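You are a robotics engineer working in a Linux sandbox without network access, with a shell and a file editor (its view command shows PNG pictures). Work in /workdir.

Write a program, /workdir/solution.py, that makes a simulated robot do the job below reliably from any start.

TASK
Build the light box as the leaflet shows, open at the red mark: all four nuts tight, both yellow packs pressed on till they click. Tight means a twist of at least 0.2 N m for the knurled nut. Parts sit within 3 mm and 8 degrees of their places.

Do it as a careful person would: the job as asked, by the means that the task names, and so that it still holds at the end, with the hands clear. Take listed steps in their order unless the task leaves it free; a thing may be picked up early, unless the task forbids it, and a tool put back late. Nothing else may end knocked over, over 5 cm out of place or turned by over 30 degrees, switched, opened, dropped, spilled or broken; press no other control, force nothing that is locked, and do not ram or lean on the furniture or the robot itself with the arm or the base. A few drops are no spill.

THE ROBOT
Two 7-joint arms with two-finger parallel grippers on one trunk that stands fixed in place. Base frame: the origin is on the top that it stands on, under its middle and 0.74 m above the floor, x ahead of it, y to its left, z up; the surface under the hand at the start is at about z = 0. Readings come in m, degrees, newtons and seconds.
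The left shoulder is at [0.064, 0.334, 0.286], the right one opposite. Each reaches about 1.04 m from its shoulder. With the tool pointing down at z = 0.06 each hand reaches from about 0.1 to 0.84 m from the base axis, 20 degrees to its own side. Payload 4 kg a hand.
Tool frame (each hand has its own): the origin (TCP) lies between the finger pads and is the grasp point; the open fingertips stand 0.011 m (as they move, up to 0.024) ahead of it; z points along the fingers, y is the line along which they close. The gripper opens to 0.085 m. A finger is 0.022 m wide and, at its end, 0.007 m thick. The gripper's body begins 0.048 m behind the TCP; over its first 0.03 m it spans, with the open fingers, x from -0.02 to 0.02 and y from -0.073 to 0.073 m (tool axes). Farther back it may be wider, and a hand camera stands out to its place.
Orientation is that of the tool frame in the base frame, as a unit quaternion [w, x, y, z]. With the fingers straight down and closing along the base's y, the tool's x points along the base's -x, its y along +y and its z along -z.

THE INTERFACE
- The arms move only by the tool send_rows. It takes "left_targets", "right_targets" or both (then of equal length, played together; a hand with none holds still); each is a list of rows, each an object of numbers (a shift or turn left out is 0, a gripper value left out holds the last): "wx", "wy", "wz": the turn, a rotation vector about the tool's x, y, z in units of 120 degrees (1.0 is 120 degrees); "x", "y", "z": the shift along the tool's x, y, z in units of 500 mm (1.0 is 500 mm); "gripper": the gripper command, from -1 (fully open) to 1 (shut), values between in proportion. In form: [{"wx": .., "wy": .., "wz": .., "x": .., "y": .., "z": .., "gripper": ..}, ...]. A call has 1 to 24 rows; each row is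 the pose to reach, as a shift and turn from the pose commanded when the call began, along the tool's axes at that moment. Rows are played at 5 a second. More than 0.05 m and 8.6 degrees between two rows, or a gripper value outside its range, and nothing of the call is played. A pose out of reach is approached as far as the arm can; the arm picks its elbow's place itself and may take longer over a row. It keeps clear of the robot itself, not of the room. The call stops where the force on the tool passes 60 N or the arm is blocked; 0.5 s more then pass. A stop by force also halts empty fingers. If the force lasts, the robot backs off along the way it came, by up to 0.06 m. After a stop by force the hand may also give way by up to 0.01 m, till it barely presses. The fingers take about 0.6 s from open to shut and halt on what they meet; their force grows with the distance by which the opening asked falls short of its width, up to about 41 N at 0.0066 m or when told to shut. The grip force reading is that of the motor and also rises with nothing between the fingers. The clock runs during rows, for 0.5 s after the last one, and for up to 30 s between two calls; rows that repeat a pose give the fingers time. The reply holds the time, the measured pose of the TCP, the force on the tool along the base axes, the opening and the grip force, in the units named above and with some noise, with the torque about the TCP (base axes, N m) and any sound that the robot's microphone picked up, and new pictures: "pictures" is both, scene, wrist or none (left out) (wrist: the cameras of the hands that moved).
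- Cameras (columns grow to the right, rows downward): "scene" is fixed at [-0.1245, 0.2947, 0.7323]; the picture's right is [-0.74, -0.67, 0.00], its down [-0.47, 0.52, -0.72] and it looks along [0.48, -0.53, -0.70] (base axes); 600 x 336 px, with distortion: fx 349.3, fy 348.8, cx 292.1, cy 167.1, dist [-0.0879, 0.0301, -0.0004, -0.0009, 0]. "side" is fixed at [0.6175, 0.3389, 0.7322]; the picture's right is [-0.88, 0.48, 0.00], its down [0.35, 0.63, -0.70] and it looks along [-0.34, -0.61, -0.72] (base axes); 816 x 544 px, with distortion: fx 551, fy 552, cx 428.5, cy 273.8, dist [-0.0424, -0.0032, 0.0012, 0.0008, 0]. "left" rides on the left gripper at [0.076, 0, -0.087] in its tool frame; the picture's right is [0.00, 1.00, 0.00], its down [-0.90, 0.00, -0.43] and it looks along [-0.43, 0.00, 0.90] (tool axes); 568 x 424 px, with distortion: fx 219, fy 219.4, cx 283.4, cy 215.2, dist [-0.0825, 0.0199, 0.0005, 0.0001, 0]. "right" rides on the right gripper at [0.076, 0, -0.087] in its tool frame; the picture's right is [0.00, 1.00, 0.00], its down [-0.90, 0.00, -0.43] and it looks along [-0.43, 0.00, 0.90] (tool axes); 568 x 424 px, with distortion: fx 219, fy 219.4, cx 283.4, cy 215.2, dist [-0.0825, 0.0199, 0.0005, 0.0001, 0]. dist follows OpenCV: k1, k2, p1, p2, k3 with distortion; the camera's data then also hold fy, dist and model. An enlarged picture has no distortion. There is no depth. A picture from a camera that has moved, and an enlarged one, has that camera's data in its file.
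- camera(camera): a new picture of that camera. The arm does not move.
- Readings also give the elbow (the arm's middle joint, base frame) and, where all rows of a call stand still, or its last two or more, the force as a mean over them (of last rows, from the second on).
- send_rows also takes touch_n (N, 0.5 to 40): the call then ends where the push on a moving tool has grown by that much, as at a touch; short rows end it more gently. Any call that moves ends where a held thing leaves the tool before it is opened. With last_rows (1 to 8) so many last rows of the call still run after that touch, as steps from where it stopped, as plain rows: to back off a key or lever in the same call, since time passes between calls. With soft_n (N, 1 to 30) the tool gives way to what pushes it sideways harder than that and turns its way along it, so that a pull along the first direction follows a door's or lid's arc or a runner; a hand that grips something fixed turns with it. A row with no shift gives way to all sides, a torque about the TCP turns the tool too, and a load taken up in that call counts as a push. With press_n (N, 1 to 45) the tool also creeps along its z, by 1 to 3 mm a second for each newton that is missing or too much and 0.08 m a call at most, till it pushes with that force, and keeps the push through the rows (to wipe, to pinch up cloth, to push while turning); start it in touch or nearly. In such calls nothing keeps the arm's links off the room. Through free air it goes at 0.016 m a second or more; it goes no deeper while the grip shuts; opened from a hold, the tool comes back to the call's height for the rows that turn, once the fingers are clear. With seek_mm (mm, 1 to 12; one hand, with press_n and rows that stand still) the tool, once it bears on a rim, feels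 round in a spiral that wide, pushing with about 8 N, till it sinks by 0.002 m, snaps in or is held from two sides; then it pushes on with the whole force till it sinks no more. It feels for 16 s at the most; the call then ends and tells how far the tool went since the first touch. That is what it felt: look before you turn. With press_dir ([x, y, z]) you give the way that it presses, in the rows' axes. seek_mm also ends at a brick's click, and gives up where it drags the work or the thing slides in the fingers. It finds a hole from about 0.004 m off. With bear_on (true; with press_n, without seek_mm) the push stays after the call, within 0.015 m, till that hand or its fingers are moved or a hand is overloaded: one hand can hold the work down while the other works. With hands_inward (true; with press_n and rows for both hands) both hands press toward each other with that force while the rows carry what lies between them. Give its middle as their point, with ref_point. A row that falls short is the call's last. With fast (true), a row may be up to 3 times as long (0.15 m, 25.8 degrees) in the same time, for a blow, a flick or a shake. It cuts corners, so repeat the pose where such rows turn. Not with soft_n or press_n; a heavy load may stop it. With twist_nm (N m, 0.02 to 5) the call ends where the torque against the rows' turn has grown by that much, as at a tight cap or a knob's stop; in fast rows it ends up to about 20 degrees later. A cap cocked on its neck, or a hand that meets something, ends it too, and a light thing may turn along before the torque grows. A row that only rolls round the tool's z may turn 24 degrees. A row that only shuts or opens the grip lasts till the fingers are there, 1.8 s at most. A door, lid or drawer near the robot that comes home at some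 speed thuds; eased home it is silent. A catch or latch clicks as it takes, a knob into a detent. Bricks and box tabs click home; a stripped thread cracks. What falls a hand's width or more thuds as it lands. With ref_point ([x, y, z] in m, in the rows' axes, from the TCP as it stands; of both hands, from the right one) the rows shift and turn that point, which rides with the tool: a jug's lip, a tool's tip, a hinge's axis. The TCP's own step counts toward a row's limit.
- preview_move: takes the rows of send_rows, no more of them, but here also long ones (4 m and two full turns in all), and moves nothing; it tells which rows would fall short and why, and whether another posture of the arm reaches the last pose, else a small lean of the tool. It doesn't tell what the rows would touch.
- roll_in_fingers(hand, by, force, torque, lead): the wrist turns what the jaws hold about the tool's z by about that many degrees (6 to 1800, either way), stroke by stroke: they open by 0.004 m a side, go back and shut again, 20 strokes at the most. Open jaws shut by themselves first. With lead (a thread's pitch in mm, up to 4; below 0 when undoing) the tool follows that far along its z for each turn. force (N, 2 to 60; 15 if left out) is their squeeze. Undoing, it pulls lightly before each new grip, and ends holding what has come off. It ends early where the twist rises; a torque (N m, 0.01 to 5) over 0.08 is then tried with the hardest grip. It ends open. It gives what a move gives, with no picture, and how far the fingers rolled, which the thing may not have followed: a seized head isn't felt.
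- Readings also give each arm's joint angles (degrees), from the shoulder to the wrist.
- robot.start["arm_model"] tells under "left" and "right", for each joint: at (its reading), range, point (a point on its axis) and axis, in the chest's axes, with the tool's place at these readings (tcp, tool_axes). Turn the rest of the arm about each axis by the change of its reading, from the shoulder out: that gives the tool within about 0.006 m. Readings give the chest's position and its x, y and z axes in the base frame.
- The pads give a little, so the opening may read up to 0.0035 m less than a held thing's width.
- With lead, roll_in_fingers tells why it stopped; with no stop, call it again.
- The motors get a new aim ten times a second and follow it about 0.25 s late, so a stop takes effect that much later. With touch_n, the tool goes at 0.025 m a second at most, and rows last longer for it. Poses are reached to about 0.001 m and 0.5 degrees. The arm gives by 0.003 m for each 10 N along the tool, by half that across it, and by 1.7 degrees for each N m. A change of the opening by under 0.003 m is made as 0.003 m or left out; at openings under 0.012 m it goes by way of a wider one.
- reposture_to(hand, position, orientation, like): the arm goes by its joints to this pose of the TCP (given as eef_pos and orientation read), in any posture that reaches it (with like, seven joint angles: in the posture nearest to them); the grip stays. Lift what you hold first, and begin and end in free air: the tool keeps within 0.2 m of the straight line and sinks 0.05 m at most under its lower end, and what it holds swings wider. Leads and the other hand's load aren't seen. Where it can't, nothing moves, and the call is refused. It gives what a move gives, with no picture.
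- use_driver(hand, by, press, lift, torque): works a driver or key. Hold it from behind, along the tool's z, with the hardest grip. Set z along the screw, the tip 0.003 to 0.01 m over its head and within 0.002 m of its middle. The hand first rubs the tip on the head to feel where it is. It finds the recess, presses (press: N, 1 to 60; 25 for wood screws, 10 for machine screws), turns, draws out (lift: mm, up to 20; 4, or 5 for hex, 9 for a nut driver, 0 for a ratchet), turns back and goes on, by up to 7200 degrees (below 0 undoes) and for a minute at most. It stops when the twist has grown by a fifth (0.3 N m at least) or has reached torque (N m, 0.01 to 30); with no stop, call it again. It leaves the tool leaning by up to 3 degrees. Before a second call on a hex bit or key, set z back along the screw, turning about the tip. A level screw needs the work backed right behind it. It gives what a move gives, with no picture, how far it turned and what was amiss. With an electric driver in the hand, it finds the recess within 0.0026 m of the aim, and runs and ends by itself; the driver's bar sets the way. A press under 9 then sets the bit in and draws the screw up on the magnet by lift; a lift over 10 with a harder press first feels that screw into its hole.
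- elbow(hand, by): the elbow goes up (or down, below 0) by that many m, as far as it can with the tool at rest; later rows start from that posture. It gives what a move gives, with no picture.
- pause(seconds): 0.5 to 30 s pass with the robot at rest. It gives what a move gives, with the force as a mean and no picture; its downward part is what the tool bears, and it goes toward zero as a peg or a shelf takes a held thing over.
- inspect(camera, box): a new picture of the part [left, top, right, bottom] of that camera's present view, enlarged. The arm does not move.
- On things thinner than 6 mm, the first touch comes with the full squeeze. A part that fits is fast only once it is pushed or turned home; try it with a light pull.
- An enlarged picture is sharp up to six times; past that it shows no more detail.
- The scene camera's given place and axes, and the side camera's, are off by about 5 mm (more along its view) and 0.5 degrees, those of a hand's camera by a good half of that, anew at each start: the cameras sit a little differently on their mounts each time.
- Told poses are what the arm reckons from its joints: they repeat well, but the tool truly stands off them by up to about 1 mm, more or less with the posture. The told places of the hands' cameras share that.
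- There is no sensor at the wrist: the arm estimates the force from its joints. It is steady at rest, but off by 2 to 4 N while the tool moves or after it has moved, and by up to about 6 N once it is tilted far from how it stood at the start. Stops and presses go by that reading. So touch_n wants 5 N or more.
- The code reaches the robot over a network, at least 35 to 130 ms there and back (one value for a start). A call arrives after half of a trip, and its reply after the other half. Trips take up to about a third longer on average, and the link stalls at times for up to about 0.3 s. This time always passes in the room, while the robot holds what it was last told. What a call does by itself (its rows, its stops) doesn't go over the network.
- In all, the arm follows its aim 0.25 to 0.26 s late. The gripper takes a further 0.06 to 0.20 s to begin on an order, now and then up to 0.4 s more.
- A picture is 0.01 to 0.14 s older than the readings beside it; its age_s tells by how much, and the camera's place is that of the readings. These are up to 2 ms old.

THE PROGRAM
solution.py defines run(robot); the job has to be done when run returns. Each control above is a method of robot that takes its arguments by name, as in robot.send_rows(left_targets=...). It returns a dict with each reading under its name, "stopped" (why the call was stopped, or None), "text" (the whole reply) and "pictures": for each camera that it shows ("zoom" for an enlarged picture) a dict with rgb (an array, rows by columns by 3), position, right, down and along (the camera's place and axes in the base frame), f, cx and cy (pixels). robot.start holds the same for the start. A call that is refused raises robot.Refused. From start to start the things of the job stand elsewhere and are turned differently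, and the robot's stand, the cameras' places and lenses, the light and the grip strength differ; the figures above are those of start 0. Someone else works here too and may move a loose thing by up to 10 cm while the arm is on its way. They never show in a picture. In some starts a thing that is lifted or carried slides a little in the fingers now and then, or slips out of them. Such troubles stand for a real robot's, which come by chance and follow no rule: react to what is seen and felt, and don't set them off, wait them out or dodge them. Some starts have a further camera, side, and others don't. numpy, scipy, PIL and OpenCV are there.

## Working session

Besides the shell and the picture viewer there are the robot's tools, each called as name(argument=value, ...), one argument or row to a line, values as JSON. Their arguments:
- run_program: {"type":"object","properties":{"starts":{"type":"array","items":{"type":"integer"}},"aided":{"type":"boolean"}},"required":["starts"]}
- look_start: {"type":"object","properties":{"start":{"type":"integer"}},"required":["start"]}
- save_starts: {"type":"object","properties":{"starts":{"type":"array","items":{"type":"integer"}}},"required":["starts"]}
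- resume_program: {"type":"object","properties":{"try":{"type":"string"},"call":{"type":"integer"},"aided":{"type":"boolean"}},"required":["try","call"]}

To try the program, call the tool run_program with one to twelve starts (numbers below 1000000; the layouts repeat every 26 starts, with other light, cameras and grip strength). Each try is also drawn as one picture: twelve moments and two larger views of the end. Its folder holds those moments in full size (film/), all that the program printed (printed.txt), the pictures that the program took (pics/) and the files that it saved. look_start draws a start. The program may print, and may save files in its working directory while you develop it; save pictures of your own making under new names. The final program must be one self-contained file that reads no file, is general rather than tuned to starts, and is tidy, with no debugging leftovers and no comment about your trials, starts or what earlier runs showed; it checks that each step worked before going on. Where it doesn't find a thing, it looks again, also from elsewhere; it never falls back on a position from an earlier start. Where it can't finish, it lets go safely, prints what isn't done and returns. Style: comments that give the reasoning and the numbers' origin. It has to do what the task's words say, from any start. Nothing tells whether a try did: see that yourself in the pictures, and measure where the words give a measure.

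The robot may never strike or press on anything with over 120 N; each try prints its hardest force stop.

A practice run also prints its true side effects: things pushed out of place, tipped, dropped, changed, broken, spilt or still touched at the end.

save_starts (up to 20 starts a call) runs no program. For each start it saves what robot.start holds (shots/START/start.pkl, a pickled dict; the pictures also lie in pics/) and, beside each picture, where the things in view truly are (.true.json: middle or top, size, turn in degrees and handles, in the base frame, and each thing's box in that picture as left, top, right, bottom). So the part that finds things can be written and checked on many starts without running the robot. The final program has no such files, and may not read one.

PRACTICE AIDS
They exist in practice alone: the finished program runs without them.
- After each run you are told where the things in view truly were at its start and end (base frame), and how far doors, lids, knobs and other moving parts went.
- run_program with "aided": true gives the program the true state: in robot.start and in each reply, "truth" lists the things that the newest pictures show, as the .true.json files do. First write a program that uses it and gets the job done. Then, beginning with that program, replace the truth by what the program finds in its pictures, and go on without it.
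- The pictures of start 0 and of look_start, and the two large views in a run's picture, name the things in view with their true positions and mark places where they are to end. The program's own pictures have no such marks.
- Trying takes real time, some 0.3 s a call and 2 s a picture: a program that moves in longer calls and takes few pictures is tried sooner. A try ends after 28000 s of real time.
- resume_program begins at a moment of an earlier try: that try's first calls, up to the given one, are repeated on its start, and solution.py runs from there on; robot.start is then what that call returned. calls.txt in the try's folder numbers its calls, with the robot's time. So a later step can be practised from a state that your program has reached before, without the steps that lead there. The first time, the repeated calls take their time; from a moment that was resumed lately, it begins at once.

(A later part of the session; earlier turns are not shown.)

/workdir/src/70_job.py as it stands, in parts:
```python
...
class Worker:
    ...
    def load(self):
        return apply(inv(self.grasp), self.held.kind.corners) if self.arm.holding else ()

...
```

```bash
cd /workdir && cat src/60* src/70*
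```

```text
# ---------------------------------------------------------------- planning

CRUISE = 0.195  # hand and load cross the table above this: 35 mm over the finished box


def raised(T, load=()):
    """T moved up until fingertips and load (points in the tool frame) are at cruising height."""
    lowest = apply(T, [(-0.011, 0, 0.024), (0.011, 0, 0.024), *load])[:, 2].min()
    return shifted(T, UP * max(CRUISE - lowest, 0))


def reachable(T):
    """Within the joints' ranges (elbow 2 to 145, wrist 117 and 175 degrees), with a margin."""
    q = posture(T)
    return 22 < q[3] < 141 and abs(q[5]) < 112 and abs(q[6]) < 166 and (abs(q[4]) < 60 or abs(q[5]) > 25)


class Room:
    """What the arm must not run into."""

    def __init__(self):
        # The robot's own parts: the right arm's column, the parked left arm, the camera mast.
        self.fixed = [Solid(circle(0.105, *SHOULDER[:2], n=12), 0, 0.34),
                      Solid(circle(0.15, SHOULDER[0], -SHOULDER[1], n=12), 0, 0.8),
                      Solid(circle(0.15, 0.03, 0, n=12), 0, 0.12),
                      Solid(circle(0.11, -0.02, 0, n=12), 0, 0.8)]
        self.wall, self.clutter, self.base = -np.inf, None, None
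        self.loose, self.built = [], []

    def bodies(self, but=None):
        """Shape and pose of each known part; built parts are kept in the base's frame."""
        found = [(t.kind.shape, t.pose) for t in self.loose if t is not but]
        found += [(t.kind.shape, self.base @ t.pose) for t in self.built if t is not but]
        return found + ([] if self.base is None else [(BASE.shape, self.base)])

    def box(self):
        """The base with what is built on it, as one coarse shape."""
        shape = plate_shape()
        for t in self.built:
            outline, z = t.kind.outline @ t.pose[:2, :2].T + t.pose[:2, 3], t.pose[2, 3]
            shape.block(outline, z, z + t.kind.height, 8 * MM)
        return shape

    def clearance(self, poses, opening, load=(), but=None):
        """The least gaps that hand, elbow and load leave at these hand poses: to what
        is known for sure, and to the clutter, which may be smaller than it seems."""
        balls = np.vstack([hand_balls(opening)] + [(*p, 0) for p in load])
        P = np.vstack([np.vstack([apply(T, balls[:, :3]), links(posture(T))[0][:3, 3]]) for T in poses])
        radius = np.tile(np.r_[balls[:, 3], 0.07], len(poses))
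        gap = np.minimum(P[:, 2] + 0.02, P[:, 1] - self.wall)
        for solid in self.fixed:
            gap = np.minimum(gap, solid.distance(P))
        low = P[:, 2] - radius < CRUISE
        for shape, T in self.bodies(but):
            Q = apply(inv(T), P[low])
            for solid in shape.solids:
                gap[low] = np.minimum(gap[low], solid.distance(Q))
        near = P[:, 2] < 0.45
        return (gap - radius).min(), (self.clutter.distance(P[near]) - radius[near]).min() if self.clutter else 1

    def best_turn(self, kind, pose, grasp, but):
        """Of the poses that are the same to the part, the one where the hand can best
        come straight down to this grasp.  Returns a cost and that pose."""
        best = np.inf, None
        load = apply(inv(grasp), kind.corners)
        for turn in range(0, 360, kind.symmetry):
            S = pose @ rot("z", turn)
            low, high = S @ grasp, raised(S @ grasp, load)
            cost = abs(posture(low)[6]) / 100
            if cost < best[0] and reachable(low) and reachable(high):
                way = [shifted(low, UP * z) for z in np.arange(0, high[2, 3] - low[2, 3] + 0.02, 0.02)]
                gap, doubtful = self.clearance(way, kind.opening(grasp), but=but)
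                cost += np.inf if gap < 2 * MM else 8 * max(1 - min(gap, doubtful) / (15 * MM), 0) ** 2
                if cost < best[0]:
                    best = cost, S
        return best

    def plan(self, thing, goal, most_lean):
        """A grasp that suits both ends: its cost and (grasp, pose to take it at, pose to put it at).
        The hand leans only as far as the arm's reach or an obstacle asks for."""
        best, kind = (np.inf, None), thing.kind
        grasps = [(abs(lean) / 8 + rank * 0.7, lean, grip)
                  for lean in range(-most_lean, most_lean + 1, 6) for rank, grip in enumerate(kind.grips)]
        for cost, lean, grip in sorted(grasps):
            if cost >= best[0]:
                break
            grasp = kind.grasp(lean, *grip)
            taking, source = self.best_turn(kind, thing.pose, grasp, thing)
            if cost + taking < best[0]:
                putting, target = self.best_turn(kind, goal, grasp, thing)
                if cost + taking + putting < best[0]:
                    best = cost + taking + putting, (grasp, source, target)
        return best

    def free_spots(self, thing):
        """Poses on bare table with room for the fingers, those at a handy distance from the shoulder first."""
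        kind = thing.kind
        line = np.outer(np.linspace(-0.5, 0.5, 9), [kind.length - kind.width, 0, 0])
        places = TABLE[60:270:10, ::10].reshape(-1, 3)
        rank = np.abs(np.linalg.norm(places[:, :2] - SHOULDER[:2], axis=1) - 0.33)
        for p in places[np.argsort(rank + 0.2 * np.linalg.norm(places - thing.pose[:3, 3], axis=1))]:
            for turn in (0,) if kind.round else (0, 45, -45, 90):
                T = flat(*p, azimuth(p) + turn)
                P, room = apply(T, line) + UP * 0.013, kind.width / 2 + 0.022
                if self.clutter.bare_table(P).min() > room and all(
                        solid.distance(apply(inv(S), P)).min() > room for shape, S in self.bodies() for solid in shape.solids):
                    yield T

    def way_is_clear(self, A, B, opening, load):
        a, b = posture(A), posture(B)
        poses = [links(a + (b - a) * t)[1] for t in np.linspace(0, 1, 19)]
        ends = np.minimum(np.array(self.clearance([A, B], opening, load)) - MM, [12 * MM, 0])
        return all(self.clearance(poses, opening, load) >= ends)


# ---------------------------------------------------------------- looking and handling

def finger_shape(opening):
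    """The fingers and their links, as far as they hide things from the hand camera."""
    shape, h, t = Shape(), opening / 2, tips_ahead(opening)
    for s in (-1, 1):
        shape.solid(rectangle(0.022, 0.006, 0, s * (h + 0.0048)), t - 0.04, t)
        shape.solid(rectangle(0.03, 0.03, 0, s * (h + 0.018)), -0.06, t - 0.03)
    return shape.solid(rectangle(0.04, 0.14), -0.09, -0.06)


def upright(T):
    return flat(*T[:3, 3], yaw_of(T))


def likeliest(shift, noise):
    """How a part has moved in the jaws, from a measured shift.  One picture hardly tells a
    shift along its view from none, so weigh it against what is usual: a firm hold, or a slide."""
    cases = []
    for chance, spread in ((0.85, (0.7, 0.7, 0.4, 0.3, 0.4, 0.4)), (0.15, (2, 0.7, 5, 0.3, 3, 0.4))):
        prior = np.diag((np.repeat([MM, DEG], 3) * spread) ** 2)
        weighed = np.linalg.solve(prior + noise, shift)
        cases.append((2 * np.log(chance) - shift @ weighed - np.linalg.slogdet(prior + noise)[1], prior @ weighed))
    return max(cases, key=lambda case: case[0])[1]


class Worker:
    """Looks at things, takes them up and sets them down."""

    def __init__(self, robot):
        self.arm, self.room = Arm(robot), Room()
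        self.wide = View(robot.start["pictures"]["right"])
        self.camera = inv(self.arm.pose) @ self.wide.told
        self.mount, self.wood = np.eye(4), None
        # The held thing; the hand in its frame when it was taken, and as last measured.
        self.held = self.taken = self.grasp = None

    def look(self, points=None, margin=8, at_held=False):
        """A picture by the hand camera, enlarged (6 times at most) to show these points."""
        arm = self.arm
        if points is None:
            arm.call("camera", arm.aim, camera="right")
        else:
            self.wide.told, self.wide.mount = arm.pose @ self.camera, self.mount
            size = self.wide.size
            uv = np.clip(self.wide.project(points), 0, size)
            low, high = uv.min(0) - margin, uv.max(0) + margin
            half = np.clip(((high - low) / size).max(), 1 / 6, 1) * size / 2
            middle = np.clip((low + high) / 2, half, size - half)
            box = np.rint(np.r_[middle - half, middle + half]).astype(int).tolist()
            arm.call("inspect", arm.aim, camera="right", box=box)
        blockers = [(finger_shape(arm.opening), arm.pose)]
        if arm.holding and not at_held:
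            blockers.append((self.held.kind.shape, arm.pose @ inv(self.grasp)))
        return View(arm.state["pictures"]["right" if points is None else "zoom"], self.mount, blockers)

    def load(self):
        return apply(inv(self.grasp), self.held.kind.corners) if self.arm.holding else ()

    def rise(self):
        high = raised(self.arm.aim, self.load())
        if high[2, 3] > self.arm.aim[2, 3] + MM and self.arm.move(high, 0.015):
            raise Trouble("the hand was stopped on its way up")

    def travel(self, T):
        """Up to cruising height and across to above T.  Long ways go by the joints,
        since rows that turn the hand swing the elbow out toward the wall."""
        self.rise()
        arm, load = self.arm, self.load()
        goal = raised(T, load)
        if (np.abs(untwist(inv(arm.aim) @ goal)) < np.repeat([0.07, 6 * DEG], 3)).all() and not arm.move(goal, 0.015):
            return

        def midway(like):
            # Over the middle of the work place there is room to turn the wrist.
            return raised(links([20, 8, 0, 105, 0, 67, posture(like)[6]])[1], load)

        for stops in ([goal], [midway(goal), goal], [midway(arm.aim), goal], [midway(arm.aim), midway(goal), goal]):
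            if all(self.room.way_is_clear(A, B, arm.opening, load) for A, B in zip([arm.aim] + stops, stops)):
                try:
                    if not any(arm.reposture(S) for S in stops):
                        return
                except Dropped:
                    raise
                except Trouble:
                    continue
        raise Trouble("the arm found no free way")

    def calibrate(self):
        """The camera's error on its mount stays with the hand and the plate stays on the table,
        so views of the plate with the wrist turned four ways give both."""
        guess, corners = self.room.base, BASE.corners[1::2]
        views, seen = [], []
        for turn in (-135, -45, 45, 135):
            self.travel(hand_pose(guess[:3, 3], azimuth(guess[:3, 3]) + turn))
            view = self.look(apply(guess, corners), 14)
            rough = on_table(12 * MM, 3) + [(Z, 6 * MM)]
            found = fit([view], BASE.shape, guess, rough)
            found = refine([view], BASE.shape, found.pose, rough + [(ROLL, DEG), (PITCH, DEG)], ())
            if found.quality > 0.6:
                views.append(view)
                seen.append(view.project(apply(found.pose, corners)))
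        if len(views) < 4:
            raise Trouble("the base can't be made out from all sides")

        def base(p):
            return guess @ twist(np.r_[p[6:8], 0, p[8:]])

        def misses(p):
            for view in views:
                view.mount = twist(p[:6])
            pixels = [view.project(apply(base(p), corners)) - uv for view, uv in zip(views, seen)]
            # Corners are good to 0.2 px; the mount is off by about 3 mm and a quarter degree.
            return np.r_[np.ravel(pixels) / 0.2, p[:3] / (3 * MM), p[3:6] / (0.25 * DEG)]

        p = least_squares(misses, np.zeros(11), x_scale=1e-3).x
        self.mount, self.room.base = twist(p[:6]), upright(base(p))

    def measure(self, thing, reach, turn, earlier=()):
        """Look closely at a loose thing and renew its pose; returns the view."""
        kind = thing.kind
        top = kind.corners[1::2] if kind is POST else kind.corners
        view = self.look(np.vstack([apply(shifted(thing.pose, (x, y, 0)), top) for x, y in rectangle(2 * reach, 2 * reach)]), 4)
        found = rated([view, *earlier], self.wood, kind, thing.pose, standing(kind, reach, turn), self.room.bodies(thing))
        if found.quality < 0.5:
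            raise Trouble(f"the {kind.name} isn't where it was")
        thing.pose = found.pose
        return view

    def reach_for(self, thing, grasp):
        """Bring the open jaws round a thing, looking from high up and again from just above it."""
        arm, kind = self.arm, thing.kind

        def hand(above=0.0):
            # A panel leans in its slot; the jaws will stand it upright over its foot.
            return shifted(upright(thing.pose) @ grasp, UP * above)

        self.rise()
        arm.grip(kind.opening(grasp))
        # From straight above a panel is a mere line, so the first look is from the side.
        self.travel(shifted(hand(), thing.pose[:3, 1] * 0.03 * (kind in PANELS)))
        first = self.measure(thing, 8 * MM, 5)
        if arm.move(shifted(hand(), UP * (arm.aim[2, 3] - hand()[2, 3])), 0.015) \
                or arm.move(hand(kind.bite + 0.03), 0.02, touch_n=12):
            raise Trouble(f"the hand met something above the {kind.name}")
        self.measure(thing, 3 * MM, 1, [first] * (kind in PANELS))
        if arm.move(hand(kind.bite + 0.005), 0.01, touch_n=8) or arm.move(hand(), 0.004, touch_n=8):
            if arm.pose[2, 3] > hand(2.5 * MM)[2, 3]:
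                raise Trouble(f"the fingers met something at the {kind.name}")

    def take(self, thing, grasp):
        arm, kind = self.arm, thing.kind
        self.reach_for(thing, grasp)
        arm.grip(0)
        if not -min(4.5 * MM, kind.span(grasp) / 2) < arm.opening - kind.span(grasp) < 2 * MM:
            arm.grip(kind.opening(grasp))
            raise Trouble(f"the jaws didn't close on the {kind.name}")
        # The pads centre the part and lay its faces flat on themselves; along them it stays where it was.
        reached = inv(upright(thing.pose)) @ arm.pose
        miss = reached[:3, 3] - grasp[:3, 3]
        self.grasp = self.taken = hand_pose(reached[:3, 3] - grasp[:3, 1] * (miss @ grasp[:3, 1]), yaw_of(grasp), lean_of(reached))
        self.held, arm.holding = thing, kind.span(grasp)
        self.room.loose.remove(thing)
        arm.move(shifted(arm.aim, UP * 0.03), 0.008)

    def gauge(self):
        """Measure how the held part sits in the jaws."""
        kind, hand = self.held.kind, self.arm.pose
        pads = flat(*apply(self.taken, UP * 0.012), yaw_of(self.taken))
        guess, taken = hand @ inv(self.grasp), hand @ inv(self.taken)
        view = self.look(apply(guess, kind.corners), 12, at_held=True)
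        free = about(pads, zip(np.eye(6), (2 * MM, MM, 4 * MM, DEG, 2 * DEG, DEG)))
        firm, slid = [(X, 2 * MM), (Y, MM)], [(X, 4 * MM), (Y, MM), (Z, 10 * MM), (PITCH, 5 * DEG)]
        firm, slid = (refine([view], kind.shape, fit([view], kind.shape, guess, about(pads, f)).pose, free, ())
                      for f in (firm, slid))
        found = slid if slid.quality > firm.quality + 0.08 else firm
        if found.quality > 0.4:
            # Shading moves whole edges by some 0.15 mm, and a part shows about six of them.
            pixels = 0.15 * MM * view.focal[0] / np.linalg.norm(view.pose[:3, 3] - apply(taken, pads[:3, 3]))
            noise = np.linalg.inv(6 * found.hold / pixels ** 2 + np.diag(np.repeat([0.05, 1.0], 3) ** -2))
            shift = likeliest(untwist(inv(taken @ pads) @ found.pose @ pads), noise)
            self.grasp = inv(pads @ twist(shift) @ inv(pads)) @ self.taken

    def release(self):
        self.arm.grip(self.held.kind.opening(self.grasp))
        self.rise()

    def set_down(self, T):
        """Put the held part on the table or its holder; it is let go only once it stands."""
        hand = T @ self.grasp
        self.travel(hand)
        self.arm.move(shifted(hand, UP * 0.02), 0.02, touch_n=12) or self.arm.move(shifted(hand, -UP * 0.003), 0.002, touch_n=6)
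        if self.arm.pose[2, 3] > hand[2, 3] + 0.012:
            raise Trouble(f"something is in the way of setting the {self.held.kind.name} down")
        self.held.pose = T
        self.room.loose.append(self.held)
        self.release()
```

```bash
cd /workdir && cat dev/log.py dev/steps.py dev/sv.py dev/t_det.py dev/t_plan.py dev/util.py dev/fits.py dev/x12.py; ls runs
```

```text
# ---- development harness
import pickle,time,os,base64,zlib
LOG=[]; NCALL=[0]
def say(*a): open('log.txt','a').write(' '.join(str(np.round(x,4)) if isinstance(x,(float,np.ndarray)) else str(x) for x in a)+'\n')
def mm(v): return '('+' '.join('%.2f'%x for x in np.r_[v[:3]*1e3,np.degrees(v[3:])])+')'
def note(tag,view,kind,guess,found):
    shape=getattr(kind,'shape',kind); name=getattr(kind,'name','')
    n=len(LOG); LOG.append(1)
    say('  FIT',n,tag,name,'q %.2f n %d'%(found.quality,found.count),mm(untwist(inv(guess)@found.pose)))
    im=np.ascontiguousarray(np.clip(view.rgb[...,::-1],0,255).astype(np.uint8))
    uv,_,_=outline_in(view,shape,found.pose,np.eye(6)[:1],[])
    for u,v in uv: cv2.circle(im,(int(u*8),int(v*8)),7,(255,0,255),-1,cv2.LINE_AA,3)
    os.makedirs('fits',exist_ok=True); cv2.putText(im,f'{n} {tag} {name} {found.quality:.2f}',(4,18),0,.6,(0,255,255),2); cv2.imwrite(f'fits/{n:03d}.jpg',im)
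    v=View.__new__(View); v.__dict__.update(view.__dict__); v.rgb=getattr(view,'number',None); v._slopes={}
    pickle.dump((tag,name,v.__dict__|{'blockers':[(s.solids and [(o.normals,o.offsets) for o in s.solids],T) for s,T in v.blockers]},guess,found.pose),open(f'fits/{n:03d}.pkl','wb'))
class Spy:
    def __init__(s,robot): s.r=robot; s.start=robot.start; s.Refused=robot.Refused
    def __getattr__(s,c):
        def call(**k):
            NCALL[0]+=1
            try: t=getattr(s.r,c)(**k)
            except s.Refused as e: say(NCALL[0],c,'REFUSED',e); raise
            if c in('camera','inspect','preview_move'):
                for p in t['pictures'].values(): p['number']=NCALL[0]
                return t
            rows=k.get('right_targets',[])
            o={a:(round(b,4) if isinstance(b,float) else b) for a,b in k.items() if a not in('right_targets','like','position','orientation','hand')}
            known=('eef_pos','orientation','contact_force','wrist_torque','grip_width','grip_force','joint angles','elbow')
            extra=' | '.join(l for l in t['text'].split('\n') if not l.startswith(tuple(h+'_'+q for h in('left','right') for q in known)+('chest','clock','stopped')))
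            snd=[]; open('texts.txt','a').write(f'== {NCALL[0]} {c}\n'+'\n'.join(l for l in t['text'].split('\n') if not l.startswith(('left_e','left_o','left_j','left_g','left_c','left_w','chest')))+'\n')
            say(NCALL[0],c[:4],len(rows),o or '','t',t['clock'],'p',' '.join('%.1f'%(x*1e3) for x in t['right_eef_pos']),'F',t['right_contact_force'],'T',t['right_wrist_torque'],'w %.1f'%(t['right_grip_width']*1e3),t['right_grip_force'],(t['stopped'] or '')[:110],*snd,extra)
            return t
        return call
_vi=View.__init__
def _init(s,picture,*a,**k): _vi(s,picture,*a,**k); s.number=picture.get('number')
View.__init__=_init
KINDS={k.name:k for k in (PUCK,POST,BACKDROP,DIFFUSER,RAIL,BAR,NUT,PACK)}
def save(w,name):
    th=lambda t:None if t is None else (t.kind.name,t.pose)
    st=dict(call=NCALL[0],mount=w.mount,camera=w.camera,base=w.room.base,loose=[th(t) for t in w.room.loose],built=[th(t) for t in w.room.built],held=th(w.held),grasp=w.grasp,aim=w.arm.aim,
            wide={k:v for k,v in w.wide.__dict__.items() if k!='rgb'},fixed=[s.__dict__ for s in w.room.fixed],extra={k:v for k,v in w.room.__dict__.items() if k not in('base','loose','built','fixed')})
    os.makedirs('ck',exist_ok=True); pickle.dump(st,open(f'ck/{NCALL[0]}.pkl','wb')); say('CHECKPOINT',NCALL[0],name)
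def make(cls,robot):
    if 'RESUME' not in globals(): return cls(Spy(robot))
    st=pickle.loads(zlib.decompress(base64.b64decode(RESUME))); NCALL[0]=st['call']
    spy=Spy(robot); r=robot.pause(seconds=.5); r2=robot.camera(camera='right'); NCALL[0]+=2
    spy.start={**robot.start,**r,'pictures':r2['pictures']}
    w=cls(spy); th=lambda t:None if t is None else Thing(KINDS[t[0]],t[1])
    w.mount,w.camera,w.room.base,w.grasp,w.arm.aim=st['mount'],st['camera'],st['base'],st['grasp'],st['aim']
    w.room.loose=[th(t) for t in st['loose']]; w.room.built=[th(t) for t in st['built']]; w.held=th(st['held'])
    w.room.fixed=[]
    for d in st['fixed']: s=Solid.__new__(Solid); s.__dict__.update(d); w.room.fixed.append(s)
    w.room.__dict__.update(st['extra'])
    return w
def from_truth(w):
    names={'sample puck':PUCK,'grooved post':POST,'backdrop panel':BACKDROP,'diffuser panel':DIFFUSER,'top rail':RAIL,'light bar':BAR,'knurled nut':NUT}
    for t in w.robot.start['truth']:
        T=flat(*t['centre'][:2],t['centre'][2]-t['size'][2]/2,t['yaw'])
        if t['name']=='light box base': w.room.base=T
        elif t['name'] in names: w.room.loose.append(Thing(names[t['name']],T))
    y=w.room.base[1,3]-0.42
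    w.room.fixed.append(Solid(rectangle(3,1,0,y-.5),0,2))
def step(w,kind,goal,k=0):
    th=[t for t in w.room.loose if t.kind is kind][k]
    t0=time.time(); grasp,th.pose,target=w.room.plan(th,w.room.base@goal); say('PLAN',kind.name,round(time.time()-t0,1),'lean',np.degrees(np.arctan2(-grasp[0,2],-grasp[2,2])))
    for k in range(3):
        w.take(th,grasp); w.arm.move(shifted(w.arm.aim,UP*.002)); say('lifted',w.arm.opening)
        if w.arm.opening>kind.width*.5: break
        w.held=None; w.room.loose.append(th)
    return th,inv(w.room.base)@target
def hover(w,goal,gap,side=0):
    H=shifted(w.room.base@goal@frame([0,side,0])@w.grasp,UP*gap); w.travel(H)
    if w.arm.aim[2,3]>H[2,3]+MM: w.arm.move(H,.015)
def target(w,shape,pts,freedom,T=None,others=()):
    T=w.room.base if T is None else T
    v=w.look(apply(T,pts),10); others=[(w.held.kind.shape,w.arm.pose@inv(w.grasp))]+list(others)
    f=fit([v],shape,T,freedom,others); note('target',v,shape,T,f); return f.pose
exec(open('/workdir/dev/util.py').read()); exec(src('1','2','3','4','5','6','7'))
def note(*a): pass
NAMES={'sample puck':PUCK,'grooved post':POST,'backdrop panel':BACKDROP,'diffuser panel':DIFFUSER,'top rail':RAIL,'light bar':BAR,'knurled nut':NUT}
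def load(f):
    d=pickle.load(open(f,'rb'))
    views=[View(c,d['mount'],[(finger_shape(o),H)]) for c,H,o in d['pics']]
    things=[]
    for t in d['truth']:
        T=flat(*t['centre'][:2],t['centre'][2]-t['size'][2]/2,t['yaw'])
        if t['name'] in NAMES: things.append(Thing(NAMES[t['name']],T))
        else: base=T
    return views,things,base,d
FILES=sorted(glob.glob('/workdir/runs/*/survey.pkl'))
exec(open('/workdir/dev/sv.py').read())
from multiprocessing import Pool
def one(f):
    out=[]; views,things,base,d=load(f); things.append(Thing(BASE,base)); t0=time.time()
    wood=wood_tint(views[0]); known=[]
    for kind,n in ((BASE,1),(POST,4),(BACKDROP,1),(DIFFUSER,2),(RAIL,2),(BAR,2),(PUCK,1),(PACK,2),(NUT,4)):
        got=detect(views,wood,kind,n,known); known+=got[:n]; s=kind.name[:5]+':'
        for i,g in enumerate(got[:n+1]):
            c=[t for t in things if t.kind is kind]
            e=min([np.linalg.norm(t.pose[:3,3]-g.pose[:3,3]) for t in c]+[1])
            s+=(' |' if i==n else '')+' %d/%d'%(g.info[0]*100,g.info[1]*100)+('' if e<.004 else '(%.0f)'%(e*1e3) if e<.02 else '?')
        out.append(s)
    return f[-18:-11]+' %.0fs '%(time.time()-t0)+'  '.join(out)
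if __name__=='__main__':
    fs=FILES if len(sys.argv)<2 else [f for f in FILES if any(a in f for a in sys.argv[1:])]
    with Pool(2) as p:
        for r in p.imap(one,fs): print(r,flush=True)
exec(open('/workdir/dev/sv.py').read())
from multiprocessing import Pool
STEPS=[(PUCK,frame(UP*RECESS_FLOOR))]+[(POST,flat(x,y,PLATE,0)) for x,y in RODS]+[(BACKDROP,flat(0,.065,PLATE,0))]+[(DIFFUSER,flat(x,0,PLATE,90)) for x in(.09,-.09)]+[(RAIL,flat(x,0,POST_TOP,90)) for x in(.09,-.09)]+[(BAR,flat(0,y,RAIL_TOP,0)) for y in(.065,-.065)]+[(NUT,flat(x,y,BAR_TOP,0)) for x,y in RODS]+[(PACK,flat(0,y,BAR_TOP,0)) for y in(.065,-.065)]
def one(f):
    views,things,base,d=load(f); wood=wood_tint(views[0]); known=things+[Thing(BASE,base)]
    known+=detect(views,wood,PACK,2,known)[:2]; known+=detect(views,wood,NUT,1,known)[:1]
    r=Room(); r.base=base; r.loose=[t for t in known if t.kind is not BASE]; r.clutter=Clutter(views,wood,r.bodies()); r.wall=r.clutter.wall
    s=f[-18:-11]+' wall %.3f/%.3f '%(r.wall-base[1,3],Clutter(views[:1],wood,[]).wall-base[1,3]); t0=time.time()
    for kind,goal in STEPS:
        c,p,t=min([r.plan(t,base@goal)+(t,) for t in r.loose if t.kind is kind],key=lambda x:x[0])
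        if p is None: s+=' '+kind.name+' NONE %.2f,%.2f'%tuple(t.pose[:2,3])
        else:
            g=p[0]; lean=np.degrees(np.arctan2(-g[0,2],-g[2,2])); gs=[r.clearance([S@g],kind.opening,but=t) for S in p[1:]]
            if c>3 or abs(lean)>1: s+=' %s %.0f°/%.0f c%.1f'%(kind.name[:4],lean,(g@[0,0,tips_ahead(kind.width)-.008,1])[0]*1e3,c)+('[%d %d %d %d]'%tuple(np.ravel(gs)*1e3) if c>7 else '')
        r.loose.remove(t); r.built.append(Thing(kind,goal))
    return s+' %.0fs'%(time.time()-t0)
if __name__=='__main__':
    fs=FILES if len(sys.argv)<2 else [f for f in FILES if any(a in f for a in sys.argv[1:])]
    with Pool(2) as p:
        for r in p.imap(one,fs): print(r,flush=True)
import pickle,sys,glob,time,json
import numpy as np,cv2
np.set_printoptions(precision=2,suppress=True,linewidth=200)
def src(*pre):
    return ''.join(open(f).read() for f in sorted(glob.glob('/workdir/src/*.py')) if not pre or any(f.split('/')[-1].startswith(p) for p in pre))
def draw(view,items,scale=1,crop=False):
    im=np.clip(view.rgb[...,::-1],0,255).astype(np.uint8); im=cv2.resize(im,None,fx=scale,fy=scale,interpolation=cv2.INTER_CUBIC)
    for shape,T,col in items:
        uv,n,J=outline_in(view,shape,T,np.eye(6)[:1],[])
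        for u,v in (uv+0.5)*scale-0.5: cv2.circle(im,(int(round(u*8)),int(round(v*8))),6,col,-1,cv2.LINE_AA,3)
    return im
def tile(ims,cols,out='/workdir/view/s1.png',w=None,labels=None):
    if w: ims=[cv2.resize(i,(w,int(i.shape[0]*w/i.shape[1])),interpolation=cv2.INTER_AREA) for i in ims]
    w=max(i.shape[1] for i in ims);h=max(i.shape[0] for i in ims)
    S=np.zeros(((len(ims)+cols-1)//cols*h,cols*w,3),np.uint8)
    for k,i in enumerate(ims):
        S[k//cols*h:k//cols*h+i.shape[0],k%cols*w:k%cols*w+i.shape[1]]=i
        if labels: cv2.putText(S,str(labels[k]),(k%cols*w+3,k//cols*h+14),0,0.45,(0,255,255),1,cv2.LINE_AA)
    cv2.imwrite(out,S)
def loadpic(f):
    c=json.load(open(f.replace('.png','.json'))); c['rgb']=cv2.imread(f)[...,::-1]
    return {k:(np.array(v) if isinstance(v,list) else v) for k,v in c.items()}
def ortho(view,T,x0,x1,y0,y1,z,res=0.1e-3,grid=1e-3,gain=1.0):
    xs=np.arange(x0,x1,res);ys=np.arange(y1,y0,-res)
    P=np.stack(list(np.meshgrid(xs,ys))+[np.full((len(ys),len(xs)),z)],-1)
    im=np.clip(sample(view.rgb,view.project(apply(T,P)))[...,::-1]*gain,0,255).astype(np.uint8).copy()
    for x in np.arange(np.ceil(x0/grid),x1/grid):
        u=int(round((x*grid-x0)/res)); big=int(x)%5==0
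        cv2.line(im,(u,0),(u,12 if big else 5),(0,255,255),1)
        if big: cv2.putText(im,'%g'%(x*grid*1e3),(u+2,22),0,.35,(0,255,255),1)
    for y in np.arange(np.ceil(y0/grid),y1/grid):
        v=int(round((y1-y*grid)/res)); big=int(y)%5==0
        cv2.line(im,(0,v),(12 if big else 5,v),(0,255,255),1)
        if big: cv2.putText(im,'%g'%(y*grid*1e3),(14,v+4),0,.35,(0,255,255),1)
    return im
def fitdims(views,make,p0,names=None,reach=(6,4,3,2,2)):
    """make(p)->list of (shape,T)"""
    p=np.array(p0,float)
    for r in reach:
        A=[];b=[]
        items=make(p); alts=[make(p+np.eye(len(p))[k]*1e-2) for k in range(len(p))]
        for v in views:
            for i,(sh,T) in enumerate(items):
                P,al,f1,f2=np.moveaxis(sh.points,1,0); ray=unit(apply(inv(T),v.pose[:3,3])-P)
                keep=(np.maximum((f1*ray).sum(1),(f2*ray).sum(1))>0.02)&(np.abs((al*ray).sum(1))<0.985)
                keep&=v.shows(apply(T,P),[(s,S,-0.6e-3) for s,S in items])
                if not keep.any(): continue
                uv=v.project(apply(T,P[keep])); t=unit(v.project(apply(T,P[keep]+al[keep]*1e-4))-uv); n=t[:,::-1]*[1,-1]
                J=np.stack([((v.project(apply(a[i][1],a[i][0].points[keep,0]))-uv)*n).sum(1)/1e-2 for a in alts],1)
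                o,f=nearest_edges(v,uv,n,r); A.append(J[f]);b.append(o[f])
        A=np.concatenate(A);b=np.concatenate(b);m=np.zeros(len(p))
        for _ in range(5):
            w=1/(1+((b-A@m)/(0.3*r))**2)**2; m=np.linalg.solve((A.T*w)@A+np.eye(len(p))*0.05,(A.T*w)@b)
        p+=m
    print(dict(zip(names.split(),np.round(p,2).tolist())),'n',len(b),'med',round(float(np.median(np.abs(b-A@m))),2))
    return p
exec(open('/workdir/dev/util.py').read())
d=glob.glob(f'/workdir/runs/*{sys.argv[1]}*')[0] if not sys.argv[1].startswith('runs') else sys.argv[1]
ims=[cv2.imread(f'{d}/fits/{int(n):03d}.jpg') for n in sys.argv[2:]]
tile(ims,3 if len(ims)!=4 else 2,w=568 if len(ims)<=4 else 500)
def run(robot):
    w=make(Worker,robot); a=w.arm; pics=[]
    a.reposture(hand_pose([0.3,0.55,0.36],40),'left'); from_truth(w); y=w.room.base[1,3]
    for p in [(.42,-.17),(.45,y-.27),(.62,max(y-.25,-.45)),(.45,y),(.42,min(y+.24,.08)),(.22,min(y+.24,.08)),(.22,y-.05),(.22,y-.27)]:
        w.travel(hand_pose([*p,.35],0)); c=robot.camera(camera='right')['pictures']['right']; pics.append((c,a.pose,a.opening))
    w.calibrate()
    pickle.dump(dict(truth=robot.start['truth'],pics=pics,mount=w.mount,base=w.room.base),open('survey.pkl','wb'))
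002_start1
004_start1
005_start1
006_start1
007_start1
008_start1
008_start10
008_start12
008_start13
008_start2
008_start24
008_start6
008_start9
009_start9
010_start9
011_start9
012_start9
013_start9
014_start9
015_start9
016_start9
017_start9
018_start9
019_start9
020_start9
021_start26
021_start27
021_start28
021_start29
021_start30
021_start31
021_start32
021_start33
021_start34
021_start35
021_start36
021_start37
```

```bash
cd /workdir && cat dev/x5.py dev/x6.py dev/x7.py dev/x8.py dev/x9.py dev/x10.py dev/x11.py
```

```text
def run(robot):
    w=make(Worker,robot); a=w.arm
    out=open('pos.txt','w')
    def err(T): return (apply(a.pose,[0,0,.1])-apply(T,[0,0,.1]))*1e3
    def pr(tag,T): out.write(tag+' '+' '.join('%.2f'%x for x in err(T))+' | '+' '.join('%.2f'%x for x in (a.pose[:3,3]-T[:3,3])*1e3)+'\n'); out.flush()
    rng=np.random.default_rng(0)
    T=hand_pose([.48,-.33,.24],0); a.reposture(T); pr('start',T)
    for k in range(3): a.call('pause',seconds=1); pr('pause',T)
    for ax in (0,1):
        for d in list(np.arange(1,11)*.2)+list(np.arange(9,-1,-1)*.2):
            a.play([shifted(T,np.eye(3)[ax]*d*MM)]); pr('stair%d %.1f'%(ax,d),T)
    for mode in ('plain','dither','dither2','slow'):
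      for k in range(6):
        T=hand_pose([.42+rng.uniform(-.08,.08),-.2+rng.uniform(-.1,.1),.22],rng.uniform(-90,90)); a.reposture(shifted(T,UP*.04)); a.move(T,.01)
        if mode=='dither': a.play([shifted(T,np.array([np.cos(i*2*np.pi/4),np.sin(i*2*np.pi/4),0])*2.0*MM*(1-i/23)) for i in range(24)])
        if mode=='dither2': a.play([shifted(T,np.array([np.cos(i*2*np.pi/6),np.sin(i*2*np.pi/6),0])*1.5*MM*(1-i/23)) for i in range(24)])
        pr(mode,T)
        if mode=='slow':
          for j in range(3):
            T=shifted(T,-UP*.002); a.move(T,.001); pr('   down',T)
def posts_for(w,goal,L):
    out=[]
    for s in (1,-1):
        p=apply(goal,[s*(L/2+.008),0,0]); T=w.room.base@flat(*p,yaw_of(goal))
        S=target(w,POST.shape,POST.corners[1::2],on_table(.002,3),T,[(BASE,w.room.base)]); out.append(apply(S,[-s*.0095,0,.11]))
    d=out[0]-out[1]; say('gap',np.linalg.norm(d)*1e3+2*1.9-L*1e3)
    return flat(*((out[0]+out[1])/2)[:2],POST_TOP,np.degrees(np.arctan2(d[1],d[0])))
def panel_test(w,goal):
    a=w.arm;L=w.held.kind.length
    hover(w,goal,POST_TOP-PLATE+.04,.045); w.gauge(); S=posts_for(w,goal,L)
    a.move(shifted(S@w.grasp,UP*.04),.01); S2=posts_for(w,goal,L); say('direct vs side',mm(untwist(inv(S)@S2)))
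    for dx,dy in ((0,0),(0,.5),(0,-.5),(0,1),(0,-1),(0,1.5),(0,-1.5),(.5,0),(-.5,0),(1,0),(-1,0),(1.5,0),(-1.5,0)):
        H=S@frame([dx*MM,dy*MM,0])@w.grasp
        a.move(shifted(H,UP*.004),.01); e=untwist(inv(S)@a.pose@inv(w.grasp))
        st=a.move(shifted(H,-UP*.006),.001,touch_n=5); say('TRY',dx,dy,'start',mm(e),'end',mm(untwist(inv(S)@a.pose@inv(w.grasp))),a.force,bool(st))
        a.move(shifted(H,UP*.015),.005)
        if st: w.gauge()
def done(w,H,kind,goal):
    say('short by',(w.arm.pose[2,3]-H[2,3])*1e3); w.release(); w.room.built.append(Thing(kind,goal)); w.rise(); save(w,kind.name+' done')
def run(robot):
    w=make(Worker,robot); a=w.arm
    for kind,g in ((DIFFUSER,flat(.09,0,PLATE,90)),(DIFFUSER,flat(-.09,0,PLATE,90))):
        th,goal=step(w,kind,g)
        hover(w,goal,POST_TOP-PLATE+.04); w.gauge(); T=w.room.base@goal@frame([kind.length/2+.008,0,0])
        S=target(w,POST.shape,POST.corners[1::2],on_table(.002,3),T,[(BASE,w.room.base)]); H=shifted(w.room.base@goal,S[:3,3]-T[:3,3]+UP*.11)@w.grasp
        a.move(shifted(H,UP*.04),.01); a.move(shifted(H,UP*.004),.01)
        if a.move(shifted(H,-UP*.006),.001,touch_n=5): return
        a.move(shifted(H,-UP*.112),.005,touch_n=10); done(w,shifted(H,-UP*.11),kind,goal)
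    for kind,g in ((RAIL,flat(.09,0,POST_TOP,90)),(RAIL,flat(-.09,0,POST_TOP,90)),(BAR,flat(0,.065,RAIL_TOP,0)),(BAR,flat(0,-.065,RAIL_TOP,0))):
        th,goal=step(w,kind,g)
        hover(w,goal,ROD_TOP-goal[2,3]+.04,.045); w.gauge(); x,y,_=apply(goal,[(kind.length/2-.012),0,0])
        B=target(w,rods_shape([(x,y)]),[(x,y,ROD_TOP),(x,y,POST_TOP)],on_table(.002),others=[b for b in w.room.bodies() if b[0] is not BASE])
        H=B@goal@w.grasp; top=shifted(H,UP*(ROD_TOP-goal[2,3]))
        a.move(shifted(top,UP*.02),.01); a.move(shifted(top,UP*.004),.01)
        if a.move(shifted(top,-UP*.005),.001,touch_n=5): return
        a.move(shifted(H,-UP*.002),.003,touch_n=8); done(w,H,kind,goal)
    x,y=RODS[0]
    th,goal=step(w,NUT,frame([x,y,BAR_TOP]),2)
    hover(w,goal,ROD_TOP-BAR_TOP+.04); w.gauge()
    B=target(w,rods_shape([(x,y)]),[(x,y,ROD_TOP),(x,y,BAR_TOP)],on_table(.002),others=[b for b in w.room.bodies() if b[0] is not BASE])
    H=B@goal@w.grasp; say('seated z',H[2,3]); top=shifted(H,UP*(ROD_TOP-BAR_TOP)); a.move(shifted(top,UP*.004),.01); save(w,'nut above')
    a.move(shifted(top,-UP*.008),.001,touch_n=5); say('above seat',(a.pose[2,3]-H[2,3])*1e3); w.look(apply(a.pose@inv(w.grasp),NUT.corners)); save(w,'nut touch')
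    for k in range(6):
        a.call('roll_in_fingers',hand='right',by=720,lead=1.0,torque=.3); say('above seat',(a.pose[2,3]-H[2,3])*1e3); w.look(apply(w.room.base@goal,NUT.corners),20)
        if k==0: say(a.state['text'])
def run(robot):
    w=make(Worker,robot); a=w.arm; a.aim=a.pose; w.held=None
    def nutyaw():
        r=robot.camera(camera='right'); return [t['yaw'] for t in r['truth'] if t['name']=='knurled nut' and t['centre'][2]>.1]
    P=apply(w.room.base,[*RODS[0],BAR_TOP]); w.rise()
    H=flat(*P,azimuth(P))@NUT.grasp(0,0); w.travel(H); a.move(shifted(H,UP*.02),.01); a.move(H,.004,touch_n=6)
    a.call('pause',seconds=1); say('FREE',nutyaw())
    a.grip(0)
    for d in (0,1,2,3,4,6,8,10,13,16,20,25,30,20,10):
        a.play([H@rot('z',d)]); a.call('pause',seconds=.5); say('TURN',d,'hand',round(yaw_of(H)-yaw_of(a.pose),1),nutyaw(),a.state['right_wrist_torque'],[l for l in a.state['text'].split('\n') if not l.startswith(('left','right','chest','clock'))])
    a.grip(.04); a.call('pause',seconds=.5); say('FREE',a.state['right_wrist_torque'])
    for d in (24,48,72,96,120,144,0): a.move(H@rot('z',d),.1); say('ROLL',d,a.state['right_joint angles'],a.state['right_elbow'],a.state['right_wrist_torque'])
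    a.grip(0)
    for d in (2,4,6,8):
        a.play([shifted(H,[0,d*MM,0])]); say('PUSH',d,a.force,a.pose[:3,3])
    a.play([H]); a.grip(.04); w.rise()
def run(robot):
    w=make(Worker,robot); a=w.arm; a.aim=a.pose; w.held=None; w.rise(); pics=[]
    th=Thing(PACK,flat(.3266,-.2476,0,-59.5)); w.room.loose.append(th)
    th,goal=step(w,PACK,flat(0,-.065,BAR_TOP,0)); say('width',a.opening); g0=w.grasp.copy()
    hover(w,goal,.05,.045); w.gauge(); save(w,'pack held'); say('gauge',mm(untwist(g0@inv(w.grasp))))
    bar=[t for t in w.room.built if t.kind is BAR][1]; T=w.room.base@bar.pose
    S=target(w,BAR.shape,PACK.corners+[0,0,.012],on_table(.005,2),T)
    H=S@frame(UP*.012)@w.grasp; say('seat',H[:3,3]); a.move(shifted(H,UP*.03),.01); a.move(shifted(H,UP*.01),.01); w.look(apply(w.room.base@goal,PACK.corners),30)
    a.move(shifted(H,-UP*.004),.001,touch_n=5); say('above seat',(a.pose[2,3]-H[2,3])*1e3); w.look(apply(w.room.base@goal,PACK.corners),30)
    for k in range(24):
        st=a.play([shifted(a.aim,-UP*.001)]); say('PRESS',k,(a.pose[2,3]-H[2,3])*1e3,a.force)
        if st or a.force[2]>45: break
    a.aim=a.pose; a.play([a.aim]); w.release(); w.rise(); a.grip(0)
    a.move(shifted(a.aim,-UP*.05),.002,touch_n=5); say('top',a.pose[2,3]-tips_ahead(0))
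    a.play([a.aim]*10,press_n=40); say('PRESSN',a.pose[2,3]-tips_ahead(0),a.force)
    w.rise(); T=w.room.base@goal
    w.travel(hand_pose(T[:3,3]+[-.03,0,.05],180,35)); w.look(apply(T,PACK.corners),20)
def run(robot):
    w=make(Worker,robot); a=w.arm; a.aim=a.pose
    txt=lambda:[l for l in a.state['text'].split('\n') if not l.startswith(('left','right','chest','clock'))]
    for k in range(24):
        st=a.play([shifted(a.aim,-UP*.001)]); say('PRESS',k,a.pose[2,3]*1e3,a.force,txt())
        if txt(): say(list(a.state))
        if st or a.force[2]>45: break
    w.look(apply(w.room.base@flat(0,-.065,BAR_TOP,0),PACK.corners),30)
    a.aim=a.pose; a.play([a.aim])
    for k in range(4): a.play([shifted(a.aim,UP*.001)]); say('PULL',k,a.pose[2,3]*1e3,a.force,txt())
    a.aim=a.pose; a.play([a.aim]); w.release(); w.rise(); a.grip(0)
    a.move(shifted(a.aim,-UP*.05),.002,touch_n=5); say('top',a.pose[2,3]-tips_ahead(0))
    a.play([a.aim]*10,press_n=40); say('PRESSN',a.pose[2,3]-tips_ahead(0),a.force,txt())
    w.rise()
def run(robot):
    w=make(Worker,robot); a=w.arm; a.aim=a.pose; w.held=None; w.rise()
    T=w.room.base@flat(0,-.065,BAR_TOP,0)
    for yaw,lean,d in ((180,35,-.03),(180,20,-.05),(0,0,.06)):
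        w.travel(hand_pose(T[:3,3]+[d,0,.05],yaw,lean)); w.look(apply(T,PACK.corners),20)
    robot.inspect(camera='scene',box=[230,130,330,186])
```

View /workdir/start0/pics/000_scene.png

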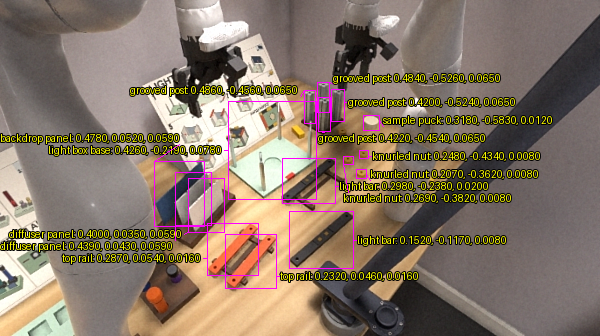

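```bash
cd /workdir && ls runs/020_start9 runs/021_start26 runs/021_start26/film | head -70; head -c 1500 runs/021_start26/calls.txt; echo; grep -h -A6 "roll_in" runs/*_start9/texts.txt | head -30; grep -h "roll" runs/*_start9/log.txt | cut -c1-420 | head; python - <<'E'
import pickle
d=pickle.load(open('/workdir/runs/021_start26/survey.pkl','rb'))
print(d['truth'][:3])
E
```

```text
runs/020_start9:
calls.txt
ck
film
film.png
fits
log.txt
pics
printed.txt
solution.py
texts.txt

runs/021_start26:
calls.txt
film
film.png
log.txt
pics
printed.txt
solution.py
survey.pkl
texts.txt

runs/021_start26/film:
00_0s.png
01_8s.png
02_14s.png
03_20s.png
04_25s.png
05_31s.png
06_31s.png
07_45s.png
08_50s.png
09_56s.png
10_61s.png
11_62s.png
1 7.6 s reposture_to
2 14.2 s reposture_to
3 14.3 s camera
4 17.5 s reposture_to
5 17.6 s camera
6 20.1 s reposture_to
7 20.2 s camera
8 22.9 s reposture_to
9 23.1 s camera
10 25.3 s reposture_to
11 25.4 s camera
12 27.3 s reposture_to
13 27.5 s camera
14 30.6 s reposture_to
15 30.7 s camera
16 34.9 s reposture_to
17 35.0 s camera
18 44.8 s reposture_to
19 44.9 s inspect
20 50.4 s reposture_to
21 50.5 s inspect
22 55.9 s reposture_to
23 56.0 s inspect
24 61.4 s reposture_to
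25 61.5 s inspect

264 roll 0 {'by': 720, 'lead': 1.0, 'torque': 0.3} t 472.8 p 350.0 50.1 174.5 F [-0.1, 2.5, -0.6] T [-0.5, -0.04, 0.13] w 38.9 0.0  fingers rolled: 720.0 strokes: 5
fingers rolled: 720.0
266 roll 0 {'by': 720, 'lead': 1.0, 'torque': 0.3} t 534.2 p 350.2 49.0 170.9 F [0.1, 2.2, -1.0] T [-0.5, -0.02, -0.08] w 38.5 0.0  fingers rolled: 720.0 strokes: 5
268 roll 0 {'by': 720, 'lead': 1.0, 'torque': 0.3} t 596.0 p 349.9 48.9 168.9 F [0.3, 0.9, -1.6] T [-0.16, -0.01, 0.05] w 38.5 0.1  fingers rolled: 720.0 strokes: 5
270 roll 0 {'by': 720, 'lead': 1.0, 'torque': 0.3} t 608.2 p 350.1 49.0 168.6 F [0.5, 0.4, -1.6] T [-0.22, 0.03, 0.14] w 38.5 0.0 the twist at the wrist rose to the torque asked for fingers rolled: 2.0 strokes: 2 stopped: the twist at the wrist rose to the torque asked for
272 roll 0 {'by': 720, 'lead': 1.0, 'torque': 0.3} t 619.7 p 350.3 49.2 168.5 F [0.2, 1.2, 0.0] T [-0.17, -0.12, 0.08] w 38.5 0.0 the twist at the wrist rose to the torque asked for fingers rolled: 1.0 strokes: 2 stopped: the twist at the wrist rose to the torque asked for
274 roll 0 {'by': 720, 'lead': 1.0, 'torque': 0.3} t 631.2 p 350.4 49.4 168.5 F [0.1, 0.4, -0.6] T [-0.05, -0.02, 0.01] w 38.5 0.1 the twist at the wrist rose to the torque asked for fingers rolled: 1.0 strokes: 2 stopped: the twist at the wrist rose to the torque asked for
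[{'name': 'light box base', 'centre': [0.426, -0.219, 0.078], 'size': [0.21, 0.16, 0.156], 'yaw': -93.0, 'tilt': 0, 'foot_top_z': [0.0, 0.156]}, {'name': 'grooved post', 'centre': [0.486, -0.456, 0.065], 'size': [0.024, 0.024, 0.11], 'yaw': -92.0, 'tilt': 0, 'foot_top_z': [0.01, 0.12]}, {'name': 'grooved post', 'centre': [0.484, -0.526, 0.065], 'size': [0.024, 0.024, 0.11], 'yaw': -92.0, 'tilt': 0, 'foot_top_z': [0.01, 0.12]}]
```

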